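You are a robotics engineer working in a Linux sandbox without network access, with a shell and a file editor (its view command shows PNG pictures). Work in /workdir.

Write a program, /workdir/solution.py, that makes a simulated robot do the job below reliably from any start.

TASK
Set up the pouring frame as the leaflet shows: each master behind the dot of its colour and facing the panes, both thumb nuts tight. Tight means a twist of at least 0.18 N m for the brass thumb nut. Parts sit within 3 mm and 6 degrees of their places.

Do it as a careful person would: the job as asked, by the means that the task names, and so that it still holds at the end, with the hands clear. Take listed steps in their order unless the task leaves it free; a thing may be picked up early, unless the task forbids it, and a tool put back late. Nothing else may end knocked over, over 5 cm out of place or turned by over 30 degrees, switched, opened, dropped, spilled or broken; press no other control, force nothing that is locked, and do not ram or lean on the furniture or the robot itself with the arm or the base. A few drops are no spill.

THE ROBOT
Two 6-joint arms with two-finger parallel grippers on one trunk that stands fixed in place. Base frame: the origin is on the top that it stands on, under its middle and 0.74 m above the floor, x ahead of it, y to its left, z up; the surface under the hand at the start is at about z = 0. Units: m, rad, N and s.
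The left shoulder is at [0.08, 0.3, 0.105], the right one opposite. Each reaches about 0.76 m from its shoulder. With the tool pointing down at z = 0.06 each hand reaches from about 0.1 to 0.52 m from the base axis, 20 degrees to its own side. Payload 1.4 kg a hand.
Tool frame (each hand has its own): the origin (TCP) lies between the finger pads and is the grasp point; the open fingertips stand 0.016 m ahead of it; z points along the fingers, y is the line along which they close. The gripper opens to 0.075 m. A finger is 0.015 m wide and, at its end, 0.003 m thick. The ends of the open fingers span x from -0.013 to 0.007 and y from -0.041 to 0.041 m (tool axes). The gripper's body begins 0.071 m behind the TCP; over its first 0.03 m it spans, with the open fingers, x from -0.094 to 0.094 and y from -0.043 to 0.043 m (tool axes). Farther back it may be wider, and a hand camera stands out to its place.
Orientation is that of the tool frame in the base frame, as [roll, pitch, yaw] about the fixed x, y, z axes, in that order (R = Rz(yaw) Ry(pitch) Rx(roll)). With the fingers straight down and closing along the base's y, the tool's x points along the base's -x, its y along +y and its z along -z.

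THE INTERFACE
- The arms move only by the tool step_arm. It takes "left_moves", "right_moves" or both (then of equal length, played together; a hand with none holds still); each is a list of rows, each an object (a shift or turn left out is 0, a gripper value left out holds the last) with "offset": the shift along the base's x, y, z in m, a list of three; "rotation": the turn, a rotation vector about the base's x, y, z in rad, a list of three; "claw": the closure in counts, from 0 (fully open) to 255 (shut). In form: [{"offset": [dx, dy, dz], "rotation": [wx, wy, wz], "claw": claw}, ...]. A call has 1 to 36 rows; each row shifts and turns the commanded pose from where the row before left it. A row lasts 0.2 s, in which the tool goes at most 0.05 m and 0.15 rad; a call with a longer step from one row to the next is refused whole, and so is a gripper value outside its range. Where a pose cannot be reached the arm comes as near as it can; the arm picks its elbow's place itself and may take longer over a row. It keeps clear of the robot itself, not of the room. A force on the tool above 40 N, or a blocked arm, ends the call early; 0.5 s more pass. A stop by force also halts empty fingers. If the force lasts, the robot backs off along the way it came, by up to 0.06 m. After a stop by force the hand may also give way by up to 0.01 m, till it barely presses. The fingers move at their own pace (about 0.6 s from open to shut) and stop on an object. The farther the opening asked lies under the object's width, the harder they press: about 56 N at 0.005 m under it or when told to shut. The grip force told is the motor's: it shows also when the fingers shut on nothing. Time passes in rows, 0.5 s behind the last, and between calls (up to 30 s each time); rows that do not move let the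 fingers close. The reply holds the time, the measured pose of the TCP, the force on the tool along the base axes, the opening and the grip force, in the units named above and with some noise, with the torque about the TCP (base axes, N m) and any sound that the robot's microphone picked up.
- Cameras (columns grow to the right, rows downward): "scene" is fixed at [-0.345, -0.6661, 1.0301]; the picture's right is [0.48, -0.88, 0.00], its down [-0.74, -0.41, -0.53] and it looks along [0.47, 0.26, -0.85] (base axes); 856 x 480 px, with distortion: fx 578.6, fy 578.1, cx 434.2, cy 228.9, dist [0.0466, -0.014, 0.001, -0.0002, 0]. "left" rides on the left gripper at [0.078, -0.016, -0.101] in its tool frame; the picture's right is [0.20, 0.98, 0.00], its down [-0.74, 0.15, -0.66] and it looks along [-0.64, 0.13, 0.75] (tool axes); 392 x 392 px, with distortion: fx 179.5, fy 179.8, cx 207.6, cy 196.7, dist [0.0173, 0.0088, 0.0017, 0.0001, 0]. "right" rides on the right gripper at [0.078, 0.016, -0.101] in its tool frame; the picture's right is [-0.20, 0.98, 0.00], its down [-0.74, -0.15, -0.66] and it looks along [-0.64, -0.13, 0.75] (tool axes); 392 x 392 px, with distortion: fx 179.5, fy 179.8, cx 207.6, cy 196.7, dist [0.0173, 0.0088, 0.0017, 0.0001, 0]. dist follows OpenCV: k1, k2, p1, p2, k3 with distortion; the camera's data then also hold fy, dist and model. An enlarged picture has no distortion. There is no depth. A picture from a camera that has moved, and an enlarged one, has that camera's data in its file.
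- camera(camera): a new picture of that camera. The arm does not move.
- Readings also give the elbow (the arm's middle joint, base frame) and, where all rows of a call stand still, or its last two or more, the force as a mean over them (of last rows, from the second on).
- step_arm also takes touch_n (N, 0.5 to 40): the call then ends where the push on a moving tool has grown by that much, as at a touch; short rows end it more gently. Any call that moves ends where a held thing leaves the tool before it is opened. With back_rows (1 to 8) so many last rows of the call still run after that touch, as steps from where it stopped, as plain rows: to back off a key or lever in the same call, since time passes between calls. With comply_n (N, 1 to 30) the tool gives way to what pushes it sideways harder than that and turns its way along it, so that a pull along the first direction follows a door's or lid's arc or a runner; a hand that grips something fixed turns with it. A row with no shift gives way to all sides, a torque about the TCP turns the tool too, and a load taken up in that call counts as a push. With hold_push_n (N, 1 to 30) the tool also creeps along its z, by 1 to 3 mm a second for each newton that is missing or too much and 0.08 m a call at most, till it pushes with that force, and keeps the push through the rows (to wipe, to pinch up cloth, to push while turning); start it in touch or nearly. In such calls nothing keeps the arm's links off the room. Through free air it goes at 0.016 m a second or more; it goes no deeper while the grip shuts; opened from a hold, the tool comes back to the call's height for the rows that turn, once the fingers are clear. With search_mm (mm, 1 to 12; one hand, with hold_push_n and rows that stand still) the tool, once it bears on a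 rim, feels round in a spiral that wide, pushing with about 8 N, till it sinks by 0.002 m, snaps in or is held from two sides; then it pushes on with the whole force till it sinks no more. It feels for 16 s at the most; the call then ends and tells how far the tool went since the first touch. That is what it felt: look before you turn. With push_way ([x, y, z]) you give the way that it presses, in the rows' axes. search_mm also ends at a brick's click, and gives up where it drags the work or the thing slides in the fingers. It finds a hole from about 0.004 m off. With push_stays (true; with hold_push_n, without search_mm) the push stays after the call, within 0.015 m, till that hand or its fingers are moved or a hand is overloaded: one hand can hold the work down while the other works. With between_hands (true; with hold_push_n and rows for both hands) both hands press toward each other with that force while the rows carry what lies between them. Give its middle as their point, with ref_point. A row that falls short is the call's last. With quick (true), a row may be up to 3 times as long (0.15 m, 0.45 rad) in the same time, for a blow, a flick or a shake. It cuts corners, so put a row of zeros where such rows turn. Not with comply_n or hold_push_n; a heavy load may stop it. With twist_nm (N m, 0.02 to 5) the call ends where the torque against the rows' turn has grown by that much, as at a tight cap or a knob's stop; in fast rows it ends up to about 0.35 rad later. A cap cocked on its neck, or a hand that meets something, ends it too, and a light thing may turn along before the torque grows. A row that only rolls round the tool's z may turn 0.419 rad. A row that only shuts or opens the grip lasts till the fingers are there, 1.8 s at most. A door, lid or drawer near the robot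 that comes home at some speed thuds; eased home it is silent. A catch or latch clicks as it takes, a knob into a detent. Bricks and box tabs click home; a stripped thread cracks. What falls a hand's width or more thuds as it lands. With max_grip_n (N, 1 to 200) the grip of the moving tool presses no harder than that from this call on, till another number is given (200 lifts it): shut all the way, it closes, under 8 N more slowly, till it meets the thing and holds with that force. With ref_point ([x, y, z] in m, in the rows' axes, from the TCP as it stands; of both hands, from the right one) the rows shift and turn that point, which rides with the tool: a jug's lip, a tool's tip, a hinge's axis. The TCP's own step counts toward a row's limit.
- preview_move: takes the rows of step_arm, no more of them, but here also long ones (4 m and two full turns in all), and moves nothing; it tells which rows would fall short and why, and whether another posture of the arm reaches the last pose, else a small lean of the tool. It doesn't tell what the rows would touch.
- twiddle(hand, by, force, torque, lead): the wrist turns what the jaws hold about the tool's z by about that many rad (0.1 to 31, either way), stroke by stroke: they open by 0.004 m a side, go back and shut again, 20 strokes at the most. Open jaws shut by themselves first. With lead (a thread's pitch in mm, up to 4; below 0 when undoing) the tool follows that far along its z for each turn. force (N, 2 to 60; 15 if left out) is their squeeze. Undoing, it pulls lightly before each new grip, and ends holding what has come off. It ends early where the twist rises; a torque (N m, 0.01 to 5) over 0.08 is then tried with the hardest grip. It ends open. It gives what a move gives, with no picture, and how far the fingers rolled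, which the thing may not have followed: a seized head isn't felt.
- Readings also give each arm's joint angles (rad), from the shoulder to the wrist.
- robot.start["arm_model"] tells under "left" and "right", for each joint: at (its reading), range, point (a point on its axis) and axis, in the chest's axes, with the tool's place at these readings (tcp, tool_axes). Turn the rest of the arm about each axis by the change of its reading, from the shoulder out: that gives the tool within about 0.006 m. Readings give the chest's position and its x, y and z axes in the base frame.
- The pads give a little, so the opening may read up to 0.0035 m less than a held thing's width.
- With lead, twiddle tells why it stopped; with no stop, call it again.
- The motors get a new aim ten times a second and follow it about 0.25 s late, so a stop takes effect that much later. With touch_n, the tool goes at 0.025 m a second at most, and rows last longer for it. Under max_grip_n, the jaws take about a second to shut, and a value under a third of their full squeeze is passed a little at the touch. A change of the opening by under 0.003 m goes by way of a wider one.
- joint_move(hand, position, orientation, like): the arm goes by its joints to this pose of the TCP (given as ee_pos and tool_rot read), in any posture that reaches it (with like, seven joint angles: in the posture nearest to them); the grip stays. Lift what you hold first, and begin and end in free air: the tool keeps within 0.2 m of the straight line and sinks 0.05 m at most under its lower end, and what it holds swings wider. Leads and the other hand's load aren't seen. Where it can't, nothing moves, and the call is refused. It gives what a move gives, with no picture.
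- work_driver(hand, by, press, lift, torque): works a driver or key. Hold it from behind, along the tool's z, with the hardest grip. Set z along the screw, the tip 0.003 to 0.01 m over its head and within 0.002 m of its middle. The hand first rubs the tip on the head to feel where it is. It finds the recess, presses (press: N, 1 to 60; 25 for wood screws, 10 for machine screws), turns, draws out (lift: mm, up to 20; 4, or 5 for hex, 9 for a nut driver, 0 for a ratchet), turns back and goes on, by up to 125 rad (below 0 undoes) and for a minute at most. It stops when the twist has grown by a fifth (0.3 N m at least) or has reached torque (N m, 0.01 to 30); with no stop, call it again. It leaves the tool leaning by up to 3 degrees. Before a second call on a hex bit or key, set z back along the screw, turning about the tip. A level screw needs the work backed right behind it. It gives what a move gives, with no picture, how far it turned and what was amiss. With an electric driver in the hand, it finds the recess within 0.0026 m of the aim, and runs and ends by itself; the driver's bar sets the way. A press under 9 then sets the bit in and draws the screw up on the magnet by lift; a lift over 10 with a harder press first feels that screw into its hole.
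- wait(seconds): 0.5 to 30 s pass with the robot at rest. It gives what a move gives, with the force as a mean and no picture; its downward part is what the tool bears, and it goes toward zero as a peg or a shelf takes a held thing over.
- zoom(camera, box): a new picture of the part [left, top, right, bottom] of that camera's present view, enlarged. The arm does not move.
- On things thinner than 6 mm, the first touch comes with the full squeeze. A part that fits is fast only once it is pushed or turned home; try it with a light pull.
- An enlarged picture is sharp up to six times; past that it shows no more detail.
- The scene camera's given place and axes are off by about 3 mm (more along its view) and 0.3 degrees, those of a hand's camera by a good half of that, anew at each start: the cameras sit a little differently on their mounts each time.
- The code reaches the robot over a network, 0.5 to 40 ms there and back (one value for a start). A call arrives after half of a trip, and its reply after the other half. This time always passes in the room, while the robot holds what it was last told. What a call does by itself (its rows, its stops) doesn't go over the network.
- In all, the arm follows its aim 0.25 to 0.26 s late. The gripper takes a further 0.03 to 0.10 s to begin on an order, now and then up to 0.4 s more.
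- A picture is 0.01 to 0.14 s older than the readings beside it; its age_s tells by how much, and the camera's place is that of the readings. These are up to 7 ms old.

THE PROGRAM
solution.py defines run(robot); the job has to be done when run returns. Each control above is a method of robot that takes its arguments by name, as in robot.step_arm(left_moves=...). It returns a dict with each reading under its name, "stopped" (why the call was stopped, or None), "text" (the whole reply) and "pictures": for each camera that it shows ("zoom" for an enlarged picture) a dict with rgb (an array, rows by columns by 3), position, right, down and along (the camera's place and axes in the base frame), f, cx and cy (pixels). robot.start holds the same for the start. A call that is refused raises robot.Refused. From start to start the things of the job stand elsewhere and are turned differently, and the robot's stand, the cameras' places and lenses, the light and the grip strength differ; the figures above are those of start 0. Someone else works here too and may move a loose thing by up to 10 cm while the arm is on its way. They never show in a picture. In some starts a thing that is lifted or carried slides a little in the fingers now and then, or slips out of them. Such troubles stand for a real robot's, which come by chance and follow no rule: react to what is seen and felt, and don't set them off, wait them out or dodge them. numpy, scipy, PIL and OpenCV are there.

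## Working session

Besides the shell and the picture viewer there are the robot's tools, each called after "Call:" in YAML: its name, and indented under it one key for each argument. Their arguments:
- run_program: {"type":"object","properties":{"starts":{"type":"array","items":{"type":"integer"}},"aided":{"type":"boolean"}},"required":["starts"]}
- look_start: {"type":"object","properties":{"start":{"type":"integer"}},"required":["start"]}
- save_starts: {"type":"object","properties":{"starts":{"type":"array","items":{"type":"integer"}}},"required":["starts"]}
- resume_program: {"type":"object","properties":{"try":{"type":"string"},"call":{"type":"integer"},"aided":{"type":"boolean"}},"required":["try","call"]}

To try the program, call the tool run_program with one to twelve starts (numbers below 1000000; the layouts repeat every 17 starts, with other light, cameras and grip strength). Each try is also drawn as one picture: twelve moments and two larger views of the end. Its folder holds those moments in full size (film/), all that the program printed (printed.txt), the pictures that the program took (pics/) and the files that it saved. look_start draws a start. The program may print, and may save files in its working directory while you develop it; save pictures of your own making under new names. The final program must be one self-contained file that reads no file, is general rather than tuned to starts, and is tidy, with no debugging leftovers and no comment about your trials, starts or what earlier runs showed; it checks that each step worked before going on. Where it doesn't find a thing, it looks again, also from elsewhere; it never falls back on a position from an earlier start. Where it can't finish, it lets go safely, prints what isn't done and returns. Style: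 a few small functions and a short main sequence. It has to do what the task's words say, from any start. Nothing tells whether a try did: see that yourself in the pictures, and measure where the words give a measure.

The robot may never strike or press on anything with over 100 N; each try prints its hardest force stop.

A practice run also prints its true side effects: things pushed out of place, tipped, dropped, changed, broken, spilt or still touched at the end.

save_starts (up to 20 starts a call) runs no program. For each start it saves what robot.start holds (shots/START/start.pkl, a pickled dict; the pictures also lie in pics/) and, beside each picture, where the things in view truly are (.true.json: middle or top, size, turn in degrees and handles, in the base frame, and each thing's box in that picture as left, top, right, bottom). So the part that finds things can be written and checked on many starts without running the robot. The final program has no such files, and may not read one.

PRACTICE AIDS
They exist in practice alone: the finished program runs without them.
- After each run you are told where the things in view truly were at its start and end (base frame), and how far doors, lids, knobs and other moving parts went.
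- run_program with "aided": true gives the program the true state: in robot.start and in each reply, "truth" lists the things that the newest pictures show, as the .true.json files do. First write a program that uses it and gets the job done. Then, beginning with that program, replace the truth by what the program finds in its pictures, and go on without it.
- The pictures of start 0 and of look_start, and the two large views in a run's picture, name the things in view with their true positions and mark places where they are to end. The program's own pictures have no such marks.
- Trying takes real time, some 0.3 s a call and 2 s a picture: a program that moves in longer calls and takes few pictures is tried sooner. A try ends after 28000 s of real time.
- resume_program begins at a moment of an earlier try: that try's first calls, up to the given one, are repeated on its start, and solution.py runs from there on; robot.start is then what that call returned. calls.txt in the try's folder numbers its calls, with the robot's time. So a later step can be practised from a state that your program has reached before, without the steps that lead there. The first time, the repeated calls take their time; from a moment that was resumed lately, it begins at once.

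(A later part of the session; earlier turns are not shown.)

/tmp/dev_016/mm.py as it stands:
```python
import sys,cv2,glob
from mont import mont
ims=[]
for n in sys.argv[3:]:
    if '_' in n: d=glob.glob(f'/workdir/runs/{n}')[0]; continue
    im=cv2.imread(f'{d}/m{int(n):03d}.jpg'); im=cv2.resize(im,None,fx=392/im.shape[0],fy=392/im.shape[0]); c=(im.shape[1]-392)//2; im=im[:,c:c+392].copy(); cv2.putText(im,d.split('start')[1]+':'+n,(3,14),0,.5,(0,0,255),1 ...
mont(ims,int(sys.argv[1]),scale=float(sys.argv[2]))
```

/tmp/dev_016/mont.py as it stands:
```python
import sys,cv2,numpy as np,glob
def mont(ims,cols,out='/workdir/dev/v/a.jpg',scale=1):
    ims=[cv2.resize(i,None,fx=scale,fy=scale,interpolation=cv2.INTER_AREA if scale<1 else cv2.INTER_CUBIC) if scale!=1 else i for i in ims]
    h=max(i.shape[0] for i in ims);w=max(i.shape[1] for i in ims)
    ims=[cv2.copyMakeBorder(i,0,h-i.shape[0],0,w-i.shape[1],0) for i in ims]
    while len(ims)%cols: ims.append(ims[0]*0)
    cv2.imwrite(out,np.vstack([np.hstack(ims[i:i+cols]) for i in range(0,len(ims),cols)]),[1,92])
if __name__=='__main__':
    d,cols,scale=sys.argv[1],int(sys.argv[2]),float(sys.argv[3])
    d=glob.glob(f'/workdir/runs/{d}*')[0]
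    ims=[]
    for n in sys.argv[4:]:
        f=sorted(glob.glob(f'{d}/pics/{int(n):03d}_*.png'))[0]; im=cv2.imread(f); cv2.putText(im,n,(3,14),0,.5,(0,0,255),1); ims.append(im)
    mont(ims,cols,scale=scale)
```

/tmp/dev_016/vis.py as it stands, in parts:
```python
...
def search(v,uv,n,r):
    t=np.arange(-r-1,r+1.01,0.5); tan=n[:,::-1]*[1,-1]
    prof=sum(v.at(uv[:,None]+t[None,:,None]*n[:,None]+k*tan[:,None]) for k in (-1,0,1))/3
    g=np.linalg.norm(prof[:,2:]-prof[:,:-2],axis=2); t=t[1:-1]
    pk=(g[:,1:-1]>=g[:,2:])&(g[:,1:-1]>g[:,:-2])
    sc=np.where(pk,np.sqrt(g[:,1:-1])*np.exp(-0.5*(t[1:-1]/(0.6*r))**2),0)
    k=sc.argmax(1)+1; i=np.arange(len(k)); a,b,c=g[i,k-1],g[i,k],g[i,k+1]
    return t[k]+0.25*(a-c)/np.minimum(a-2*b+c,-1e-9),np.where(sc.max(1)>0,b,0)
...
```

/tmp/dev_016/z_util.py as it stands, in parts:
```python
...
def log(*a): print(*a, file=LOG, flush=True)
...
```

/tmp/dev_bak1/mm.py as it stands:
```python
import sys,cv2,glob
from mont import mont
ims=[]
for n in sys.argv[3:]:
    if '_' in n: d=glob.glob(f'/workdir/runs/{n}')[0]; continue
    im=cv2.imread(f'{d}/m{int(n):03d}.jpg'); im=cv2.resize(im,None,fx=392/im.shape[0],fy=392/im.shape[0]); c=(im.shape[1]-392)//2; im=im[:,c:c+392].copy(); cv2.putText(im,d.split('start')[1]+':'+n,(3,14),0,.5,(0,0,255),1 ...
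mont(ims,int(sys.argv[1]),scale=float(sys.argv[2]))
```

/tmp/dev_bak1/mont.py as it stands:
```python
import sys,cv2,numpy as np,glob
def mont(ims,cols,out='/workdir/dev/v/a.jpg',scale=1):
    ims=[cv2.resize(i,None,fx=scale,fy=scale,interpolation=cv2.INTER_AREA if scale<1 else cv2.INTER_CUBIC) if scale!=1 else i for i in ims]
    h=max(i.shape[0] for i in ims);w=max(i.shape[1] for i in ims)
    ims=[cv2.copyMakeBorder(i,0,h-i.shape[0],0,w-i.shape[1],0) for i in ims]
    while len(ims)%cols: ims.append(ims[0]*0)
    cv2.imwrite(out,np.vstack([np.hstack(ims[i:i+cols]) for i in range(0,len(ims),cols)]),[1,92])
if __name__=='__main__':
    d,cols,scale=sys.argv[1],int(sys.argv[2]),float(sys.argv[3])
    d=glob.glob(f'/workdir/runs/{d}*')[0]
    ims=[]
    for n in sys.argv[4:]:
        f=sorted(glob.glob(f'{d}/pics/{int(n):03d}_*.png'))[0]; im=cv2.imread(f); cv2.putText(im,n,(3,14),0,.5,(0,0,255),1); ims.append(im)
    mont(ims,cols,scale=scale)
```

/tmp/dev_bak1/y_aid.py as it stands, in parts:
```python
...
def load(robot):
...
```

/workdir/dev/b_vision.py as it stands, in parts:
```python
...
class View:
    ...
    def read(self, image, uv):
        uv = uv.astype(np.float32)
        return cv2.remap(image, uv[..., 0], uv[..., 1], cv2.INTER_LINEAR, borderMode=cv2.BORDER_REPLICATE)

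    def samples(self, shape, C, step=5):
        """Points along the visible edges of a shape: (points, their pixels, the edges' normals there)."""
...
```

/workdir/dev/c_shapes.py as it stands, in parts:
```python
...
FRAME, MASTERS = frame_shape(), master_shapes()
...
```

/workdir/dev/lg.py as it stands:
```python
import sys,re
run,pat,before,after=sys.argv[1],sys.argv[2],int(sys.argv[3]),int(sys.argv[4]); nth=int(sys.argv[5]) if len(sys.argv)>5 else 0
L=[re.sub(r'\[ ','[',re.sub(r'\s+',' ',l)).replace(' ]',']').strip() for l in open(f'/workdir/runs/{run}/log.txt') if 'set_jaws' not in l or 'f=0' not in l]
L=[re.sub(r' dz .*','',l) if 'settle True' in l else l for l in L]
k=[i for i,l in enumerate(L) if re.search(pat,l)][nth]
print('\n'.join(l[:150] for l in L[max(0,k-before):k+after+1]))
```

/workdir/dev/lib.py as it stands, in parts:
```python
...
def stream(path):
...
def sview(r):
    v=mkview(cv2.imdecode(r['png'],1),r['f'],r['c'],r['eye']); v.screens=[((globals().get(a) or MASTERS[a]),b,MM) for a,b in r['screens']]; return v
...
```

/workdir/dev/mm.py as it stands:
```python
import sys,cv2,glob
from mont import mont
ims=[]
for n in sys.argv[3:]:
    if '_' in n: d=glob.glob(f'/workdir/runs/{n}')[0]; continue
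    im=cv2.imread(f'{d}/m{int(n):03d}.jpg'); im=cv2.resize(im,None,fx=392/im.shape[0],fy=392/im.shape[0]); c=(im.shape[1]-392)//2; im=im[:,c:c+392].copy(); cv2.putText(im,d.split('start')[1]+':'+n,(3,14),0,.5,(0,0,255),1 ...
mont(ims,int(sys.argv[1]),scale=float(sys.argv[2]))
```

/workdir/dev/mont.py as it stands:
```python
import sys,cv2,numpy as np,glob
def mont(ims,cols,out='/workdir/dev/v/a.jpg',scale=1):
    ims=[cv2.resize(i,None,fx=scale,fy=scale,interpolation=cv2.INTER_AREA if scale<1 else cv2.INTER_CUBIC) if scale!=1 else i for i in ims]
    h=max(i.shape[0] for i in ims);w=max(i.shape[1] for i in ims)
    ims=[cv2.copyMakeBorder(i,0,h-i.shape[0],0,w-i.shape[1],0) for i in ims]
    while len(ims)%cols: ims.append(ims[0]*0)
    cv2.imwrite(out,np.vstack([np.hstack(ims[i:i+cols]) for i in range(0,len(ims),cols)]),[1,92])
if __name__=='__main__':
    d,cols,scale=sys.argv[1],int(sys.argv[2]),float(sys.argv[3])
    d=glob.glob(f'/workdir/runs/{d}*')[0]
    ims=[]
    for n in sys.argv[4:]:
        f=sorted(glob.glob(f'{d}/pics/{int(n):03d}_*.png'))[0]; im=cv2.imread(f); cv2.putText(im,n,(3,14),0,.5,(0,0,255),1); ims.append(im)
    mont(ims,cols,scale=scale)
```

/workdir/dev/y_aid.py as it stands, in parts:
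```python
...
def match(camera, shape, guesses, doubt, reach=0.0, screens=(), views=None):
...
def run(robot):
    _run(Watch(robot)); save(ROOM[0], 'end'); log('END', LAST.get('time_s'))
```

```bash
cd /workdir; cat > dev/sl.py <<'E'
import re,glob,sys,numpy as np
num=lambda s:[float(x) for x in re.findall(r'-?\d+\.?\d*',s)]
tot={}
for f in sorted(glob.glob('runs/01[2-7]_*/log.txt')):
    L=open(f).read().split('\n'); run=f.split('/')[1]; k=0; bad=False; last=None
    for i,l in enumerate(L):
        if l.startswith('=='): k=0; bad=False; last=None
        if 'push' in l and 'lag' in l: bad=True
        if 'locate_load' in l and 'true-believed' in l and not bad:
            name=l.split()[1]; tb=num(l.split('true-believed')[1].split('tilt')[0]); k+=1
            ms=[]; j=i-1
            while j>0 and re.match(r'\s+#\d+ \w+ (\w+) met',L[j]) and not re.search('FRAME|BOARD',L[j]): ms.insert(0,L[j]); j-=1
            tot[name]=tot.get(name,0)+(k==1)
            if not ms: continue
            P=[(re.search(r'#(\d+)',m).group(1),float(re.search(r'met (\S+)',m).group(1)),num(m.split('[')[1].split(']')[0])) for m in ms]
            o=P[0][2]; big=max(map(abs,o[:3]))>2.5 or max(map(abs,o[3:]))>2.2
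            acc=len(P)>1 and P[1][1]>max(P[0][1]+.12,.6)
            if (acc or big or (k>1 and max(map(abs,tb))>2.6)) and 'at [' in l:
                print(run[1:3]+':'+run.split('start')[1],name,k,' | '.join('#%s %.2f %s'%(a,b,' '.join('%.0f'%v for v in c)) for a,b,c in P),'ACC' if acc else '','tb',' '.join('%.1f'%v for v in tb),re.search(r'tilt.*at',l).group(0)[:-3])
print(tot)
E
python3 dev/sl.py | cut -c1-150
```

```text
16:19 former 1 #108 0.51 -2 3 0 -2 -1 -1 | #109 1.00 -0 0 0 -1 -1 1 ACC tb -0.7 0.7 -0.2 tilt 0 span 22/22.0
16:19 copper 3 #159 0.65 -0 0 -0 -0 -1 -1 | #160 0.68 -0 0 -0 -1 -1 -1  tb -0.9 -2.1 -3.7 tilt 0 span 47/47.0
16:19 divider 1 #205 0.94 0 0 -0 -0 -2 0  tb -1.4 2.0 -0.5 tilt 1 span 80/79.7
16:19 pane 2 #265 0.62 1 -0 -1 -0 1 -0 | #266 0.93 4 -0 -0 -0 5 -3 ACC tb 0.1 0.2 0.1 tilt 4 span 85/83.0
16:19 nut 2 #284 0.96 0 0 -0 0 0 0  tb 44.9 -545.4 -149.8 tilt 0 span 16/16.3
16:19 nut 3 #286 0.95 0 0 -0 0 0 0  tb 48.5 -546.7 -121.2 tilt 0 span 16/16.0
16:24 former 1 #109 0.57 -2 4 -0 -1 -1 -1 | #110 0.91 0 -0 -0 -1 -1 0 ACC tb 1.2 1.6 -0.9 tilt 0 span 22/22.1
16:24 former 1 #119 0.26 -0 -1 0 0 -0 -0 | #120 1.00 0 1 -0 -2 1 -0 ACC tb -0.8 -1.3 -1.3 tilt 1 span 22/22.1
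16:27 former 1 #95 0.47 4 -0 -0 -0 2 -0 | #96 0.95 -0 -0 0 -0 1 1 ACC tb -1.6 -2.2 0.1 tilt 1 span 22/22.2
16:27 former 2 #98 0.97 0 -0 0 -0 0 -0  tb -1.1 0.4 -3.3 tilt 0 span 22/22.1
16:30 silver 2 #180 0.41 -1 0 -0 0 -1 -1 | #181 0.28 -6 -1 0 3 -22 -24  tb -0.5 9.1 2.0 tilt 1 span 42/41.3
16:30 silver 3 #183 0.38 -0 -0 0 1 -1 -1 | #184 0.49 9 -0 -0 1 -6 3  tb -1.1 9.2 1.2 tilt 1 span 42/41.3
16:32 former 1 #98 0.36 -3 -1 0 0 -1 -0 | #99 0.90 -1 0 0 0 -1 1 ACC tb 0.2 -0.8 -1.7 tilt 3 span 23/22.1
16:32 former 3 #112 0.46 0 0 0 -1 -0 0 | #113 0.96 0 1 -0 -0 0 2 ACC tb 0.2 -1.8 -0.8 tilt 0 span 22/22.1
16:32 divider 1 #165 0.83 1 -0 0 -0 3 0  tb 0.9 -1.6 -3.6 tilt 0 span 80/80.1
16:32 divider 2 #167 0.71 1 -0 -0 -0 3 0  tb 2.0 -0.3 -3.6 tilt 0 span 80/79.8
16:32 divider 3 #169 0.69 2 -0 -0 -0 4 -1 | #170 0.81 -1 -0 -0 0 1 -1 ACC tb 1.9 0.3 -3.0 tilt 1 span 80/79.7
16:33 former 1 #218 0.52 1 -1 0 2 0 1 | #219 0.96 0 -0 -0 2 0 2 ACC tb -1.2 -1.5 0.4 tilt 0 span 22/22.1
16:33 former 2 #230 1.00 -0 0 -0 2 0 -0  tb 0.3 0.8 -2.9 tilt 1 span 22/22.1
17:11 former 2 #73 1.00 0 -0 -0 0 0 0  tb 0.1 -0.4 -3.1 tilt 1 span 23/22.1
17:11 former 1 #87 0.17 -0 -0 -0 0 0 0 | #88 0.87 -0 -1 -0 -0 -0 -2 ACC tb 1.6 -1.1 1.5 tilt 0 span 22/22.1
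17:2 gold 3 #1451 0.70 1 -1 -0 1 0 0 | #1452 0.84 2 -1 0 1 -1 2 ACC tb 0.4 -0.4 -0.4 tilt 2 span 40/40.3
17:34 pane 1 #238 0.50 -0 -2 0 1 -0 -2 | #239 0.94 -0 -0 -0 -0 -6 7 ACC tb -2.1 1.5 -1.5 tilt 1 span 71/70.7
17:34 pane 2 #241 0.85 -1 0 -0 -1 -1 2  tb 1.6 -3.8 -0.9 tilt 1 span 70/72.2
17:34 pane 3 #243 0.83 -1 0 -0 -1 -1 2  tb 2.1 -4.0 -1.0 tilt 1 span 73/69.9
17:34 pane 1 #250 0.63 -2 -0 -0 -1 -2 3 | #251 0.98 5 -0 -0 -0 2 -5 ACC tb -2.4 -6.0 -5.8 tilt 4 span 84/86.0
17:34 pane 2 #253 0.88 2 -0 -0 -0 2 -3  tb 1.4 3.1 -2.1 tilt 3 span 80/77.5
17:34 pane 3 #255 0.92 2 0 -0 -0 2 -3  tb 0.8 2.5 -1.7 tilt 1 span 72/70.0
17:34 plate 2 #274 0.97 -4 0 -0 -0 -1 2  tb -0.1 0.2 -0.3 tilt 5 span 32/31.5
17:34 plate 3 #276 0.41 -6 0 -1 -0 -2 7 | #277 0.96 -13 1 -0 -0 -2 7 ACC tb -2.1 -0.1 1.2 tilt 10 span 53/52.0
17:37 gold 2 #107 0.69 -0 0 0 -1 -0 0 | #108 0.80 2 0 -0 -0 0 1  tb -1.2 -0.7 -5.1 tilt 2 span 41/40.3
17:37 pane 1 #179 0.68 -0 1 0 -1 -1 -1 | #180 0.90 -4 1 -0 -1 -6 -6 ACC tb 2.5 6.8 5.3 tilt 0 span 70/83.0
17:37 pane 2 #182 0.67 1 -0 -0 1 1 1 | #183 0.75 3 -1 0 0 4 6  tb -1.0 3.3 4.5 tilt 3 span 79/69.9
17:37 pane 3 #185 0.75 1 0 -0 1 1 1 | #186 0.79 4 -1 0 0 6 7  tb -0.8 3.2 5.4 tilt 3 span 79/69.7
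17:41 gold 2 #132 0.73 2 -1 -0 0 0 -0 | #133 0.90 2 -1 -0 1 -1 1 ACC tb 0.2 -0.4 -1.1 tilt 2 span 40/40.3
17:41 divider 1 #159 0.70 2 0 -0 0 2 1 | #160 0.94 1 0 0 0 -2 6 ACC tb -0.6 5.0 -4.9 tilt 1 span 80/80.4
17:41 divider 2 #162 0.85 0 0 -0 -0 0 0  tb 3.7 0.3 -4.5 tilt 2 span 81/79.7
17:41 divider 3 #164 0.85 -0 0 -0 -0 0 -0  tb 3.4 0.3 -4.2 tilt 2 span 80/79.6
17:41 pane 1 #199 0.65 -0 0 1 -2 1 0 | #200 0.83 -0 0 1 -2 2 -1 ACC tb 0.4 -0.1 -0.1 tilt 1 span 71/70.6
17:41 nut 2 #237 0.96 0 0 -0 0 -0 -1  tb 140.9 -18.0 70.1 tilt 0 span 16/16.1
17:41 nut 3 #238 0.89 0 0 -0 0 -0 -0  tb 142.2 -18.2 93.8 tilt 0 span 16/16.1
17:41 nut 2 #246 0.90 -0 0 0 1 0 1  tb -0.1 -216.7 -41.7 tilt 0 span 16/16.2
17:41 nut 3 #248 0.88 -0 0 0 1 0 1  tb 0.4 -217.8 -21.2 tilt 0 span 16/16.0
17:47 gold 3 #233 0.74 2 -0 -0 0 -0 0 | #234 0.93 2 -0 -0 0 -1 2 ACC tb -0.5 0.7 -0.7 tilt 1 span 40/40.3
17:47 teal 3 #253 0.00 0 0 -0 -0 -0 -0 | #254 0.72 -11 -0 0 -0 -4 2 ACC tb 0.2 1.4 -0.7 tilt 1 span 40/39.7
17:5 former 3 #82 0.54 0 -2 0 2 0 -0 | #83 0.95 0 1 -0 1 0 1 ACC tb 0.3 0.1 0.8 tilt 1 span 22/22.1
17:50 silver 2 #122 0.71 -0 0 0 -0 1 1 | #123 0.84 -1 0 0 -0 -0 2 ACC tb -0.0 -0.1 -0.3 tilt 1 span 42/41.3
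17:50 gold 2 #138 0.61 1 0 0 -0 -0 0 | #139 0.77 2 0 0 -0 -1 2 ACC tb 0.7 -0.7 -0.6 tilt 1 span 40/40.3
17:50 teal 3 #162 0.59 0 -0 -0 0 -0 0 | #163 0.87 1 -0 -0 0 1 -1 ACC tb -0.7 1.2 1.5 tilt 1 span 39/38.9
17:50 pane 3 #199 0.48 -0 0 -0 0 -0 -0 | #200 0.63 -8 -0 1 -0 -9 -4 ACC tb -0.1 -2.9 3.8 tilt 0 span 71/98.6
17:8 former 1 #98 0.36 0 -0 -0 1 -0 -0 | #99 1.00 -0 -0 0 2 0 1 ACC tb -0.8 0.3 -0.5 tilt 1 span 22/22.1
17:9 former 1 #109 0.53 -0 -4 0 2 -0 -0 | #110 0.97 -0 -0 0 1 0 2 ACC tb -0.8 0.8 -4.6 tilt 1 span 22/22.1
17:9 nut 2 #1068 0.83 -0 -0 0 1 0 2  tb -180.0 -326.9 -147.6 tilt 0 span 16/16.4
17:9 nut 3 #1070 0.90 -0 -0 0 1 -0 2  tb -178.6 -324.2 -124.1 tilt 0 span 16/16.1
{'former': 65, 'silver': 15, 'gold': 13, 'copper': 13, 'teal': 15, 'divider': 30, 'pane': 11, 'plate': 8, 'nut': 11}
```

```bash
cd /workdir; python3 dev/mm.py 4 0.85 017_start37 179 180 183 185 017_start50 197 199 200 017_start34 243 250 251 255 237
```

```text
(no output)
```

View /workdir/dev/v/a.jpg

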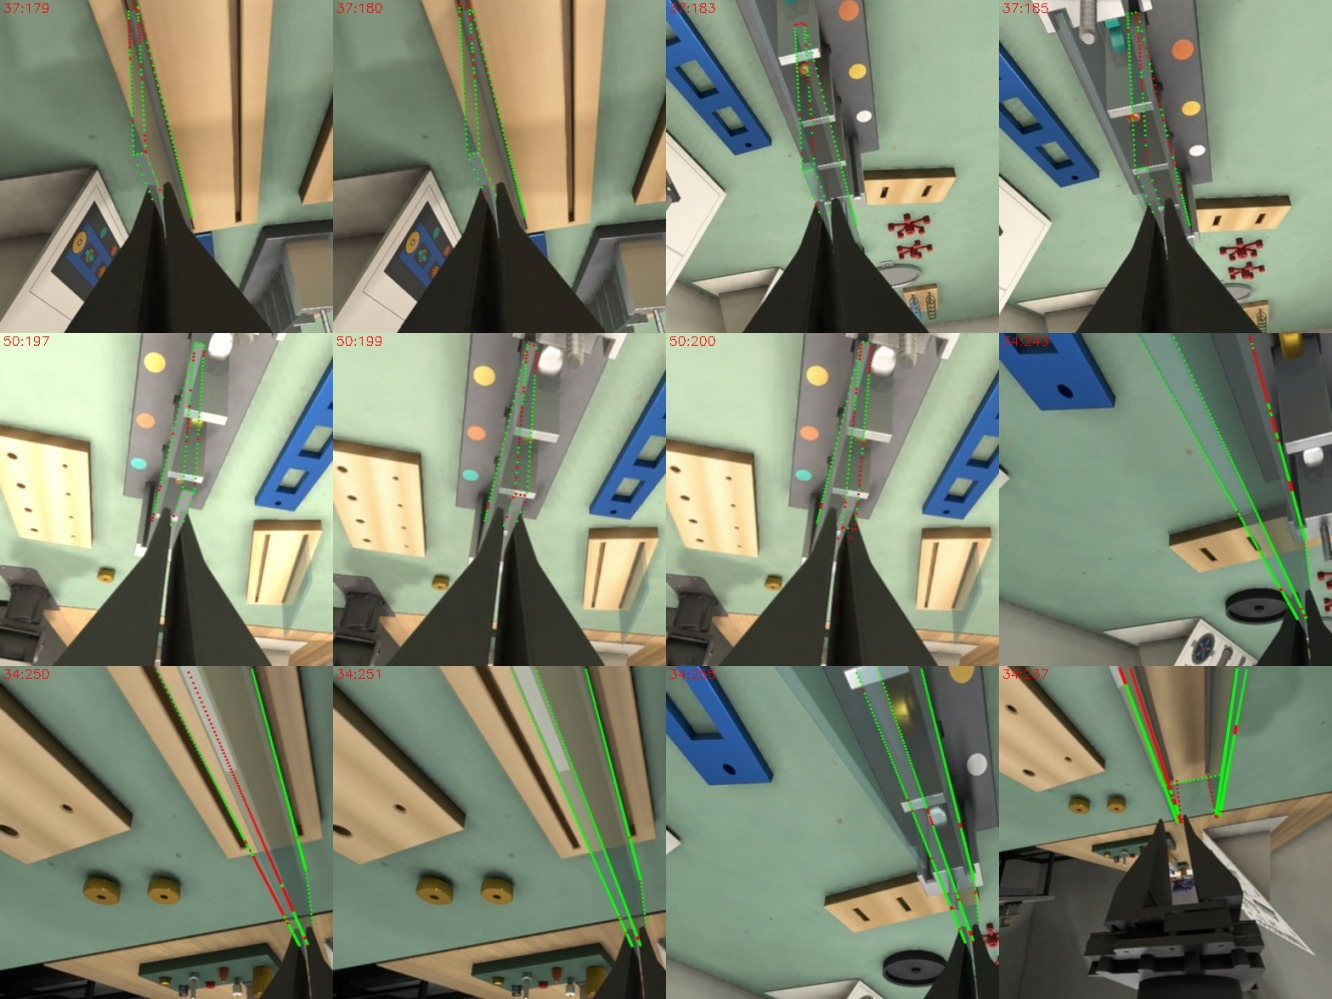

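```bash
cd /workdir; python3 dev/lg.py 017_start35 'TRUTH brass sprue former \[0.418' 12 42 0 | grep -v "found [a-eg-z]"; echo; python3 dev/lg.py 017_start47 '#253' 6 22 0
```

```text
PLAN {}
NOTE {'right hand out of reach, approached as far as the arm can': 'row 2 (row 2: joint 4 at its end (1 is at the shoulder); short by 0.004 m and 0.0 
TRUTH brass sprue former [0.418, 0.068, 0.01] 47 -24.0
#1 scene FRAME met 0.95 [-0.3 0.1 1.6 -3.5 -0.2 -1.5] at [319. 81. 16.]
#2 scene FRAME met 0.88 [0.3 -0.1 1.6 3.5 0.2 -1.5] at [322. 79. 16.]
#3 right FRAME met 0.92 [1.4 0.6 -2.8 -6.1 13.6 5.1] at [314. 95. 23.]
#4 right FRAME met 0.90 [1.6 0.7 0.1 -2.2 3.5 5.7] at [317. 84. 23.]
#5 right FRAME met 0.90 [0. 0.3 -0. -0.2 0.3 -0.7] at [319. 82. 17.]
#6 right FRAME met 0.87 [-0.1 -0.1 -0. -0.3 -0.5 0.6] at [319. 81. 18.]
#7 right FRAME met 0.87 [0.1 -0.1 -0.1 0.8 0.1 0.9] at [320. 81. 18.]
#8 right FRAME met 0.89 [0.1 0.3 0.1 -2. 1.9 0.6] at [317. 83. 18.]
#9 left FRAME met 0.59 [2.3 1. -0.8 -0.8 -0.1 -8.9] at [316. 41. 9.]
#10 left FRAME met 0.49 [-2.8 -1. -0.8 0.8 -0.1 -9.3] at [319. 39. 8.]
#11 left FRAME met 0.95 [1.9 -1.3 -0.8 0.2 -1.5 -3.4] at [322. 91. 14.]
#12 left FRAME met 0.87 [-1.9 1.2 -0.8 -0.1 1.5 -3.4] at [325. 89. 14.]
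#13 left FRAME met 0.97 [1.8 -1.1 -1.7 2.1 7.4 -3.4] at [321. 88. 14.]
#14 left FRAME met 0.94 [1.4 -0.4 0.6 0.3 3.9 3.1] at [319. 85. 21.]
#15 left FRAME met 0.89 [-0.1 -0. 0.2 0.3 1.6 0.7] at [319. 83. 18.]
#16 left FRAME met 0.88 [-0.2 -0.1 0. -0.1 -0.6 0.2] at [319. 81. 18.]
#17 left FRAME met 0.96 [0.1 -0.1 0.2 -0. 1.1 -1.5] at [319. 82. 16.]
#18 scene FRAME met 0.54 [-0.1 0. 1. 6.1 2.8 -0.4] at [319. 82. 17.]
#19 right MASTER_BOARD met 0.37 [0.1 -0. 5.9 -0. 5.5 -3.8] at [330. -148. 3.]
#20 right MASTER_BOARD met 0.38 [0. -0.3 5.9 -0.5 -5.2 -2.2] at [332. -145. 4.]
#21 right MASTER_BOARD met 0.59 [-0.2 -0.1 0. -1.9 2.8 -0.5] at [291. -96. 6.]
#22 right MASTER_BOARD met 0.54 [-0.1 0. 0. 2. -0.2 -0.3] at [293. -101. 6.]
#23 right DIVIDER_BOARD met 0.21 [0. 0.3 -2.7 -12.1 -2.9 0.2] at [317. -129. 7.]
#24 right DIVIDER_BOARD met 0.24 [-0.1 -0.2 -2.7 12. 3. -0.1] at [318. -132. 7.]
#25 right DIVIDER_BOARD met 0.33 [0.9 0.3 -3.2 -0.6 2.6 -2.8] at [388. -150. 4.]
#26 right DIVIDER_BOARD met 0.32 [-0.9 -0.5 -3.2 0.8 -2.7 -3.1] at [385. -151. 4.]
#27 right DIVIDER_BOARD met 0.47 [0.3 0.1 0.1 10.5 0. -1.4] at [403. 290. 5.]
#28 right DIVIDER_BOARD met 0.47 [-0.3 0.1 0.1 -10.5 0.6 -0.7] at [404. 287. 6.]
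#29 right PANE_BOARD met 0.13 [0. -0.5 -0.1 -0. -2. -1.3] at [342. -159. 5.]
#30 right PANE_BOARD met 0.11 [-0.2 0.2 0.2 0.7 2.3 -1.7] at [346. -157. 5.]
#31 right PANE_BOARD met 0.36 [-0.2 0.2 2.6 -1.2 1.2 1.3] at [393. -140. 8.]
#32 right PANE_BOARD met 0.38 [0.3 -0.2 2.9 1.3 -0.9 1.5] at [397. -142. 8.]
#33 right PANE_BOARD met 0.48 [-0.1 -0.4 -0.9 0. -12.2 2.5] at [395. -201. 9.]
#34 right PANE_BOARD met 0.46 [0.1 0.5 -1. -0.1 12.7 2.5] at [398. -204. 9.]
#35 right PLATE met 1.00 [0.1 0.4 1.6 -0.3 -0.9 0.3] at [410. 29. 5.]
#36 right PLATE met 1.00 [-0. -0.4 1.5 0.3 0.9 0.4] at [411. 27. 5.]
#37 right FORMER met 0.96 [0.1 0.2 0.1 -2.4 1.6 -0.3] at [483. -142. 11.]
#38 right NUT met 0.17 [-0. -0. 0.6 -7. 0.4 -0.1] at [478. -143. 8.]
#39 right FORMER met 0.43 [0.1 -0.1 0.5 -2.1 -1.1 -0.1] at [413. 58. 11.]
#40 right NUT met 0.31 [0. 0. 0.5 -4.2 -2.4 -0.1] at [411. 57. 8.]
#41 right FORMER met 0.43 tilt 90 at [413. 60. 8.]
#42 right FORMER met 0.78 tilt 49 at [413. 59. 9.]

put_in frame [0. -75. 22.]
#250 right FRAME met 0.87 [-0.2 -0.1 0.3 0.2 -0.3 0.1] at [291. -234. 18.]
#251 right teal met 0.94 [0.3 -0.1 -0. 0.1 1. 0.7] at [281. -307. 152.]
locate_load teal true-believed [-0.08 -0.29 0.96] tilt 0 span 39/38.8 at [2. -74. 142.]
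settle True t=907 miss [-0. 0.2 -0. -0.4 0.2 -0.4]
#252 right FRAME met 0.98 [-0.1 0. 0.2 -0.3 0. -0.1] at [291. -233. 17.]
#253 right teal met 0.00 [0. 0. -0. -0. -0. -0.] at [278. -309. 68.]
#254 right teal met 0.72 [-11.4 -0.1 0. -0. -4.4 2.5] at [278. -308. 70.]
locate_load teal true-believed [0.22 1.43 -0.73] tilt 1 span 40/39.7 at [-0. -77. 61.]
settle True t=914 miss [-0.1 -0.2 -0. -0.3 0.2 -0.3]
push lag [-0.08 0.08 6.32] on frame [-0.15 -74.75 31.23]
push lag [0.14 -0.02 8.84] on frame [0.13 -74.77 31.02]
push lag [-0.16 0.57 9.96] on frame [0.14 -74.17 30.82]
push lag [0.45 -0.23 11.28] on frame [0.9 -74.74 30.91]
push lag [1.76 0.57 11.99] on frame [2.28 -73.87 30.66]
push lag [-0.89 -0.39 -0.18] on frame [-0.91 -75.39 40.84]
#255 right FRAME met 0.97 [0.1 -0.1 -0. 0.6 -0.5 0.6] at [291. -234. 18.]
#256 right teal met 0.00 [0. 0. -0. 0. 0. -0.] at [277. -308. 70.]
#257 right teal met 0.00 [0. 0. -0. 0. 0. -0.] at [277. -308. 70.]
locate_load teal true-believed [0.07 1.32 -0.85] tilt 11 span 43/38.8 at [-1. -75. 60.]
settle True t=939 miss [0.1 -0.1 0. 0.6 0.2 0.1]
#258 right FRAME met 0.97 [0.1 -0.1 -0.1 0.6 -0.2 0.6] at [291. -234. 18.]
#259 right teal met 0.00 [-0. 0. -0. 0. -0. 0.] at [279. -309. 69.]
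#260 right teal met 0.00 [-0. 0. -0. 0. -0. 0.] at [279. -309. 69.]
locate_load teal true-believed [-0.04 1.89 -0.5] tilt 11 span 44/38.8 at [1. -75. 60.]
settle True t=942 miss [0.2 -0.1 -0.1 -0. -0.4 0.3]
push lag [0.56 -0.68 5.16] on frame [0.9 -75.54 30.69]
push lag [0.59 -0.19 8.88] on frame [0.83 -75.08 30.48]
push lag [0.9 0.21 10.19] on frame [1.35 -74.4 30.5]
```

```bash
cd /workdir; cat > dev/lags.py <<'E'
import re,glob,sys
num=lambda s:[float(x) for x in re.findall(r'-?\d+\.?\d*',s)]
for f in sorted(glob.glob('runs/01[3-7]_*/log.txt')):
    run=f.split('/')[1]; cur=None; rows=[]
    for l in open(f):
        if l.startswith('=='): cur=l.split()[1]; rows=[]
        if cur==sys.argv[1]:
            if 'push' in l and 'lag' in l: rows.append(num(l))
            if 'confirm' in l and rows:
                print(run[1:3]+':'+run.split('start')[1],' '.join('%.0f/%.0f'%(r[5],r[2]) for r in rows[:22]),'| side %.1f %.1f'%(max(abs(r[0]) for r in rows),max(abs(r[1]) for r in rows)), re.search(r'tilt \d+|ok',l).group(0)); rows=[]
E
python3 dev/lags.py pane; echo; python3 dev/lags.py plate
```

```text
16:19 86/4 88/10 87/10 88/11 87/11 96/-1 81/-0 72/0 63/-0 55/1 46/-0 37/1 29/1 20/-0 16/4 16/3 | side 3.0 3.6 tilt 0
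16:19 81/0 73/1 66/2 57/1 49/0 42/2 35/2 29/2 22/2 16/4 16/4 | side 1.0 0.9 tilt 0
16:32 84/2 83/6 82/8 81/8 81/9 81/10 80/9 78/10 96/-1 85/3 84/8 78/4 73/4 66/2 57/1 48/0 40/0 32/1 24/1 17/2 17/4 | side 1.9 7.7 tilt 0
16:32 82/-0 73/0 65/1 56/-0 47/0 38/0 30/1 22/1 17/4 16/4 | side 0.6 1.2 tilt 0
17:34 87/5 86/7 81/4 78/6 75/5 71/6 68/6 66/7 63/6 60/6 57/6 53/6 50/6 47/6 45/6 43/7 36/4 33/6 31/6 28/6 27/8 21/4 | side 1.3 3.3 tilt 22
17:34 86/4 86/8 84/9 84/10 83/12 96/1 86/4 86/9 84/9 84/10 85/13 96/0 86/5 86/8 84/9 84/10 85/13 96/-0 82/0 73/-1 65/1 55/-0 | side 2.0 1.7 tilt 0
17:37 83/1 71/-2 61/-1 52/-1 43/-0 33/-0 24/-0 18/2 15/2 15/2 | side 0.8 0.9 tilt 0

16:19 107/0 99/0 91/1 86/4 86/4 | side 0.8 0.5 tilt 0
17:41 110/3 104/3 97/2 91/2 86/4 86/4 | side 0.6 0.8 tilt 0
17:5 110/2 101/1 94/2 85/-0 85/3 | side 0.6 0.8 tilt 0
17:8 107/0 98/-0 89/1 86/4 86/4 | side 0.2 0.8 tilt 0
17:9 108/1 100/1 92/1 86/3 86/4 | side 0.7 0.7 tilt 0Traceback (most recent call last):
  File "/workdir/dev/lags.py", line 10, in <module>
    print(run[1:3]+':'+run.split('start')[1],' '.join('%.0f/%.0f'%(r[5],r[2]) for r in rows[:22]),'| side %.1f %.1f'%(max(abs(r[0]) for r in rows),max(abs(r[1]) for r in rows)), re.search(r'tilt \d+|ok',l).group(0)); rows=[]
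                                                                                                                                                                                  ^^^^^^^^^^^^^^^^^^^^^^^^^^^^^^^^^
AttributeError: 'NoneType' object has no attribute 'group'
```

```bash
cd /workdir; python3 dev/lg.py 017_start35 'not where it was seen' 6 40 0 | grep -v "found [a-eg-z]" | grep -v "found fr"; grep -l "TRUTH" runs/01[3-7]_*/log.txt | while read f; do head -5 $f | grep TRUTH | sed "s|^|$f|"; done; for s in shots/*; do python3 - <<E
import json
for t in json.load(open('$s/pics/000_scene.true.json')):
    if t.get('tilt',0)>3: print('$s',t['name'],t['centre'],t['tilt'])
E
done 2>&1 | head
```

```text
push lag [1.48 -0.24 4.67] on frame [1.67 -25.03 9.63]
#132 right FRAME met 0.91 [0. 0.2 -0.1 1.5 -0.7 0.5] at [314. 79. 18.]
#133 right FORMER met 0.92 [0. 0.5 0.4 0.1 0.2 -0.1] at [313. 53. 20.]
confirm former true-believed [-0.4 -0.3 0.1] tilt 0 span 22/22.1 at [0. -25. 20.] mytilt 0.5
== former [0.34 -0.44 0.] right lean 22 w 16 at [0. 0. 16.] t 548.3
#134 right FORMER met 0.04 [0. -0. 0. -6. -26.9 0.] at [331. -464. 11.]
!! TROUBLE the former is not where it was seen in pick t 561.9
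#135 right FORMER met 0.16 [-0. -0. -0.2 7. -6.6 -0.1] at [366. -311. 26.]
#136 right FORMER met 0.22 tilt 87 at [364. -307. 23.]
#137 right FORMER met 0.23 tilt 50 at [365. -304. 25.]
#138 right FORMER met 0.18 [0. -0. -0.3 -0. 0.1 0.] at [362. -299. 11.]
#139 right FORMER met 0.00 tilt 90 at [371. -291. 8.]
#140 right FORMER met 0.00 tilt 50 at [371. -291. 10.]
#141 right FORMER met 0.26 [-0.1 0. 0.4 0.9 -7.1 -0.7] at [315. -289. 24.]
#142 right FORMER met 0.44 tilt 93 at [317. -282. 22.]
#143 right FORMER met 0.33 tilt 49 at [314. -279. 23.]
#144 right FORMER met 0.31 [-0.1 0. 0. 0.9 -7.1 -0.5] at [316. -284. 10.]
#145 right FORMER met 0.77 tilt 88 at [312. -273. 8.]
#146 right FORMER met 0.43 tilt 52 at [314. -273. 10.]
#147 right FORMER met 0.93 [-0.2 -0.3 0.3 3.1 -2.2 0.4] at [115. -193. 11.]
found former 0.96 (array([483., -142., 11.]), 0)
found former 0.93 (array([115., -193., 11.]), 0)
look_again t 574.5
== former [0.12 -0.19 0.] right lean 22 w 16 at [0. 0. 16.] t 574.5
#148 right FORMER met 1.00 [-0.2 0.3 -0.3 -2.7 -1.6 1.] at [112. -195. 12.]
settle True t=601 miss [0.1 0.3 0. -0.6 -0.3 0.]
#149 right FORMER met 0.98 [-0.3 0.1 -0.1 0.8 -0.6 0.8] at [113. -195. 12.]
settle True t=602 miss [-0.1 0.4 -0.2 0.1 0.1 -0.2]
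settle True t=604 miss [-0.2 -0.1 0. 0.1 -0.2 0.2]
set_jaws 0.0 -> 14.3 f=58
#150 right FORMER met 0.96 [0. 0.2 -0. -0.3 0.1 0.9] at [113. -196. 36.]
locate_load former true-believed [-1.21 2.21 -0.39] tilt 0 span 22/22.1 at [-175. -292. 35.]
put_in frame [0. 75. 9.]
STOP stopped in row 15 (right hand): the held thing left the tool; the commanded pose is now the measured one
NOTE {'heard': 'thud', 'stopped in row 15 (right hand)': 'the held thing left the tool; the commanded pose is now the measured one'}
!! TROUBLE the former slipped out of the fingers in move t 612.1
TRUTH brass sprue former [0.177, -0.202, 0.008] 90 165.0
#151 right FORMER met 0.14 [-0. -0.1 0.1 5.8 2.5 0.1] at [362. -135. 26.]
#152 right FORMER met 0.44 tilt 99 at [362. -131. 22.]
#153 right FORMER met 0.36 tilt 46 at [364. -133. 24.]
runs/017_start35/log.txt  TRUTH brass sprue former [0.418, 0.068, 0.01] 47 -24.0
Traceback (most recent call last):
  File "<stdin>", line 3, in <module>
AttributeError: 'str' object has no attribute 'get'
Traceback (most recent call last):
  File "<stdin>", line 3, in <module>
AttributeError: 'str' object has no attribute 'get'
Traceback (most recent call last):
  File "<stdin>", line 3, in <module>
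AttributeError: 'str' object has no attribute 'get'
Traceback (most recent call last):
```

```bash
cd /workdir; for f in runs/0*/log.txt; do n=$(grep -c "^== [a-su-z]\|^== teal" $f); s=$(grep -c "STOP.*left the tool" $f); echo -n "$(echo $f | cut -d/ -f2 | sed 's/_start/:/'):$n/$s  "; done; echo; cat dev/y_drop.py; head -c 600 shots/1/pics/000_scene.true.json
```

```text
010:6:0/0  010:8:0/0  011:11:7/0  011:2:9/0  011:6:2/0  011:9:10/0  012:0:0/0  012:1:0/0  012:12:0/0  012:3:0/0  012:5:0/0  012:7:0/0  013:10:0/0  013:12:9/0  013:6:12/0  013:9:12/0  014:9:1/0  015:10:4/0  015:12:4/0  015:2:1/0  015:6:1/0  015:9:5/0  016:19:20/0  016:20:0/0  016:24:14/0  016:27:9/0  016:30:5/0  016:31:0/0  016:32:15/1  016:33:3/0  017:11:10/0  017:2:7/1  017:34:15/0  017:35:4/1  017:37:13/0  017:41:18/0  017:47:8/0  017:48:7/0  017:5:16/2  017:50:13/0  017:8:15/0  017:9:14/0  

PLANS=[([-0.2445, -0.6994, 0.983], {'former': 1, 'silver': 1, 'divider': 1, 'nut': 1}), ([0.0497, 0.509, 0.9439], {'former': 2, 'gold': 1, 'copper': 1, 'plate': 1}), ([-0.1949, -0.4938, 0.6844], {'former': 1, 'teal': 1, 'divider': 2, 'nut': 1}), ([-0.0673, 0.5116, 0.8382], {'silver': 1, 'gold': 1, 'copper': 1, 'teal': 1}), ([0.0887, -0.0331, 1.0751], {'former': 3, 'divider': 1, 'undo': 1})]
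PLAN, CARRIES, RNG = {}, {}, np.random.default_rng(int(time.time()))
_put_in, _fit, _run2, _tighten = put_in, fit, run, tighten
def put_in(room, arm, place):
    part = arm.load
    CARRIES[part.name] = CARRIES.get(part.name, 0) + 1
    if PLAN.get(part.name) == CARRIES[part.name]:
        turned = best_turn(room, arm, part, place.pose, part.kind.turns, inv(part.seat), place.sink + 0.008, arm.width + LET_GO)
        path, pace = room.route(arm, room.clear_above(arm, place.pose @ turned @ inv(part.seat), place.sink + 0.02, arm.width))
        k = max(2, int(len(path) * RNG.uniform(0.1, 0.9)))
        arm.follow(path[:k], pace[:k])
        log('!! DEV DROP', part.name, (part.pose[:3, 3] * 1e3).round())
        arm.robot.step_arm(**{arm.name + '_moves': [{'claw': 0}]})
        arm.set_jaws(0)
    return _put_in(room, arm, place)
def fit(room, name, seats):
    if not PLAN: return _fit(room, name, seats)
    if name == 'pane' and 'undo' not in PLAN: return
    global ATTEMPTS
    ATTEMPTS = 3
    try: _fit(room, name, seats)
    except Trouble as e:
        log('!! GAVE UP', name, e)
        for t in room.named(name):
            if t.holder is None: t.met = 0.7
        empty_hands(room)
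def tighten(room, nut):
    if PLAN and 'undo' not in PLAN: return
    _tighten(room, nut)
    if PLAN:
        arm, tools = widest_stroke(room, nut)
        for twist in (0.18, 0.24, 0.3, 0.4):
            arm.settle(shift(z=20 * MM) @ nut.pose @ tools[-1]); sight(room, arm, room.frame)
            r = stroke(arm, nut, tools[::-1][:4], 0.006, twist); log('!! UNDO', twist, r and r / DEG)
            if r is None: break
        let_go(arm, arm.width)
def run(robot):
    for key, plan in PLANS:
        if norm(np.array(key) - robot.start['pictures']['scene']['position']) < 2e-4: PLAN.update(plan)
    log('PLAN', PLAN)
    _run2(robot)
{"time_s": 0.0, "things": [{"name": "pouring frame", "centre": [0.319, 0.085, 0.056], "size": [0.256, 0.084, 0.112], "yaw": -94.0, "tilt": 0, "foot_top_z": [0.0, 0.112], "box": [303, 211, 426, 346]}, {"name": "brass sprue former", "centre": [0.418, 0.068, 0.01], "size": [0.016, 0.016, 0.022], "yaw": -24.0, "tilt": 47, "foot_top_z": [-0.005, 0.024], "box": [317, 245, 328, 256]}, {"name": "silver signet master", "centre": [0.315, -0.202, 0.026], "size": [0.023, 0.011, 0.041], "yaw": -95.0, "tilt": 0, "foot_top_z": [0.005, 0.046], "box": [458, 181, 468, 196]}, {"name": "brass sprue former", "cent
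```

```bash
cd /workdir; cat > dev/ns.py <<'E'
from lib import *
import collections
D=collections.defaultdict(list)
for s in (34,37,41,47,50,8,9):
    run=f'017_start{s}'; L=open(f'runs/{run}/log.txt').read().split('\n'); tag={}
    import re
    for i,l in enumerate(L):
        m=re.match(r'\s+#(\d+) ',l)
        if m:
            nxt=[x for x in L[i+1:i+4] if not x.strip().startswith('#')][:1]
            tag[int(m.group(1))]=nxt[0].split()[0] if nxt and nxt[0].split() else ''
    for r in stream(f'runs/{run}/matches.pkl'):
        if r['name'] in ('FRAME',) or 'BOARD' in r['name']: continue
        if r['n']>300 or r['met']<0.45: continue
        sh=globals().get(r['name']) or MASTERS[r['name']]
        v=sview(r); n=len(v.samples(sh,inv(r['eye'])@r['T'])[0])
        held=norm((inv(r['eye'])@r['T'])[:3,3])<0.2
        D[r['name'],held].append(n)
        if n<30 and r['met']>.6: print(s,r['n'],r['name'],held,n,'%.2f'%r['met'])
for k,v in sorted(D.items()): print(k,len(v),np.percentile(v,[0,10,50,90]))
E
cd dev; python3 ns.py; cd ..; python3 dev/lg.py 017_start47 'TRUTH teal' 8 3 0
```

```text
34 190 teal True 26 0.93
34 192 teal True 26 0.90
37 136 teal True 23 0.79
37 176 PANE False 27 1.00
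41 156 teal True 17 0.95
41 206 PANE False 18 0.94
41 215 PANE False 24 1.00
47 249 teal True 27 1.00
47 251 teal True 26 0.94
47 254 teal True 16 0.72
47 285 teal False 15 0.70
8 85 FORMER False 18 1.00
8 217 DIVIDER False 24 0.66
8 248 DIVIDER False 16 1.00
9 160 silver False 20 0.76
9 164 silver False 14 1.00
9 219 silver False 17 0.69
9 249 silver False 13 1.00
9 256 silver False 29 0.76
9 276 silver False 18 0.69
9 282 silver False 17 0.66
('DIVIDER', np.False_) 39 [ 16.   33.4 138.  162.2]
('DIVIDER', np.True_) 50 [113. 132. 149. 151.]
('FORMER', np.False_) 43 [18.  58.4 84.  94.8]
('FORMER', np.True_) 169 [51. 57. 67. 91.]
('NUT', np.False_) 56 [ 64.  115.5 125.  150.5]
('NUT', np.True_) 20 [ 97.   99.8 120.  147. ]
('PANE', np.False_) 55 [ 18.   43.4 109.  133.6]
('PANE', np.True_) 15 [438.  547.  548.  564.2]
('PLATE', np.False_) 20 [193.  288.5 394.5 405.1]
('PLATE', np.True_) 14 [397.  414.2 480.  762. ]
('copper', np.True_) 37 [111.  115.2 126.  141.8]
('gold', np.False_) 1 [100. 100. 100. 100.]
('gold', np.True_) 30 [ 57.   60.9  70.  124. ]
('silver', np.False_) 19 [13.  14.  29.  74.8]
('silver', np.True_) 30 [47.  51.9 67.  82.1]
('teal', np.False_) 4 [15.  15.3 18.  82.3]
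('teal', np.True_) 21 [16. 23. 31. 54.]
locate_load teal true-believed [-0.04 1.89 -0.5] tilt 11 span 44/38.8 at [1. -75. 60.]
settle True t=942 miss [0.2 -0.1 -0.1 -0. -0.4 0.3]
push lag [0.56 -0.68 5.16] on frame [0.9 -75.54 30.69]
push lag [0.59 -0.19 8.88] on frame [0.83 -75.08 30.48]
push lag [0.9 0.21 10.19] on frame [1.35 -74.4 30.5]
push lag [2. 0.01 11.09] on frame [2.63 -74.41 30.37]
push lag [4.91 1. 1.83] on frame [5.21 -72.67 20.03]
push lag [5.01 1. 2.18] on frame [5.31 -72.66 20.03]
TRUTH teal heart master [0.296, -0.306, 0.035] 93 -14.0
TRUTH teal heart master [0.293, -0.309, 0.033] 107 -99.0
#261 right FRAME met 0.98 [0. -0.1 0.2 0. 0.3 0.2] at [291. -233. 18.]
#262 right teal met 0.00 [0. -0. 0. -0. 0. 0.] at [279. -308. 51.]
```

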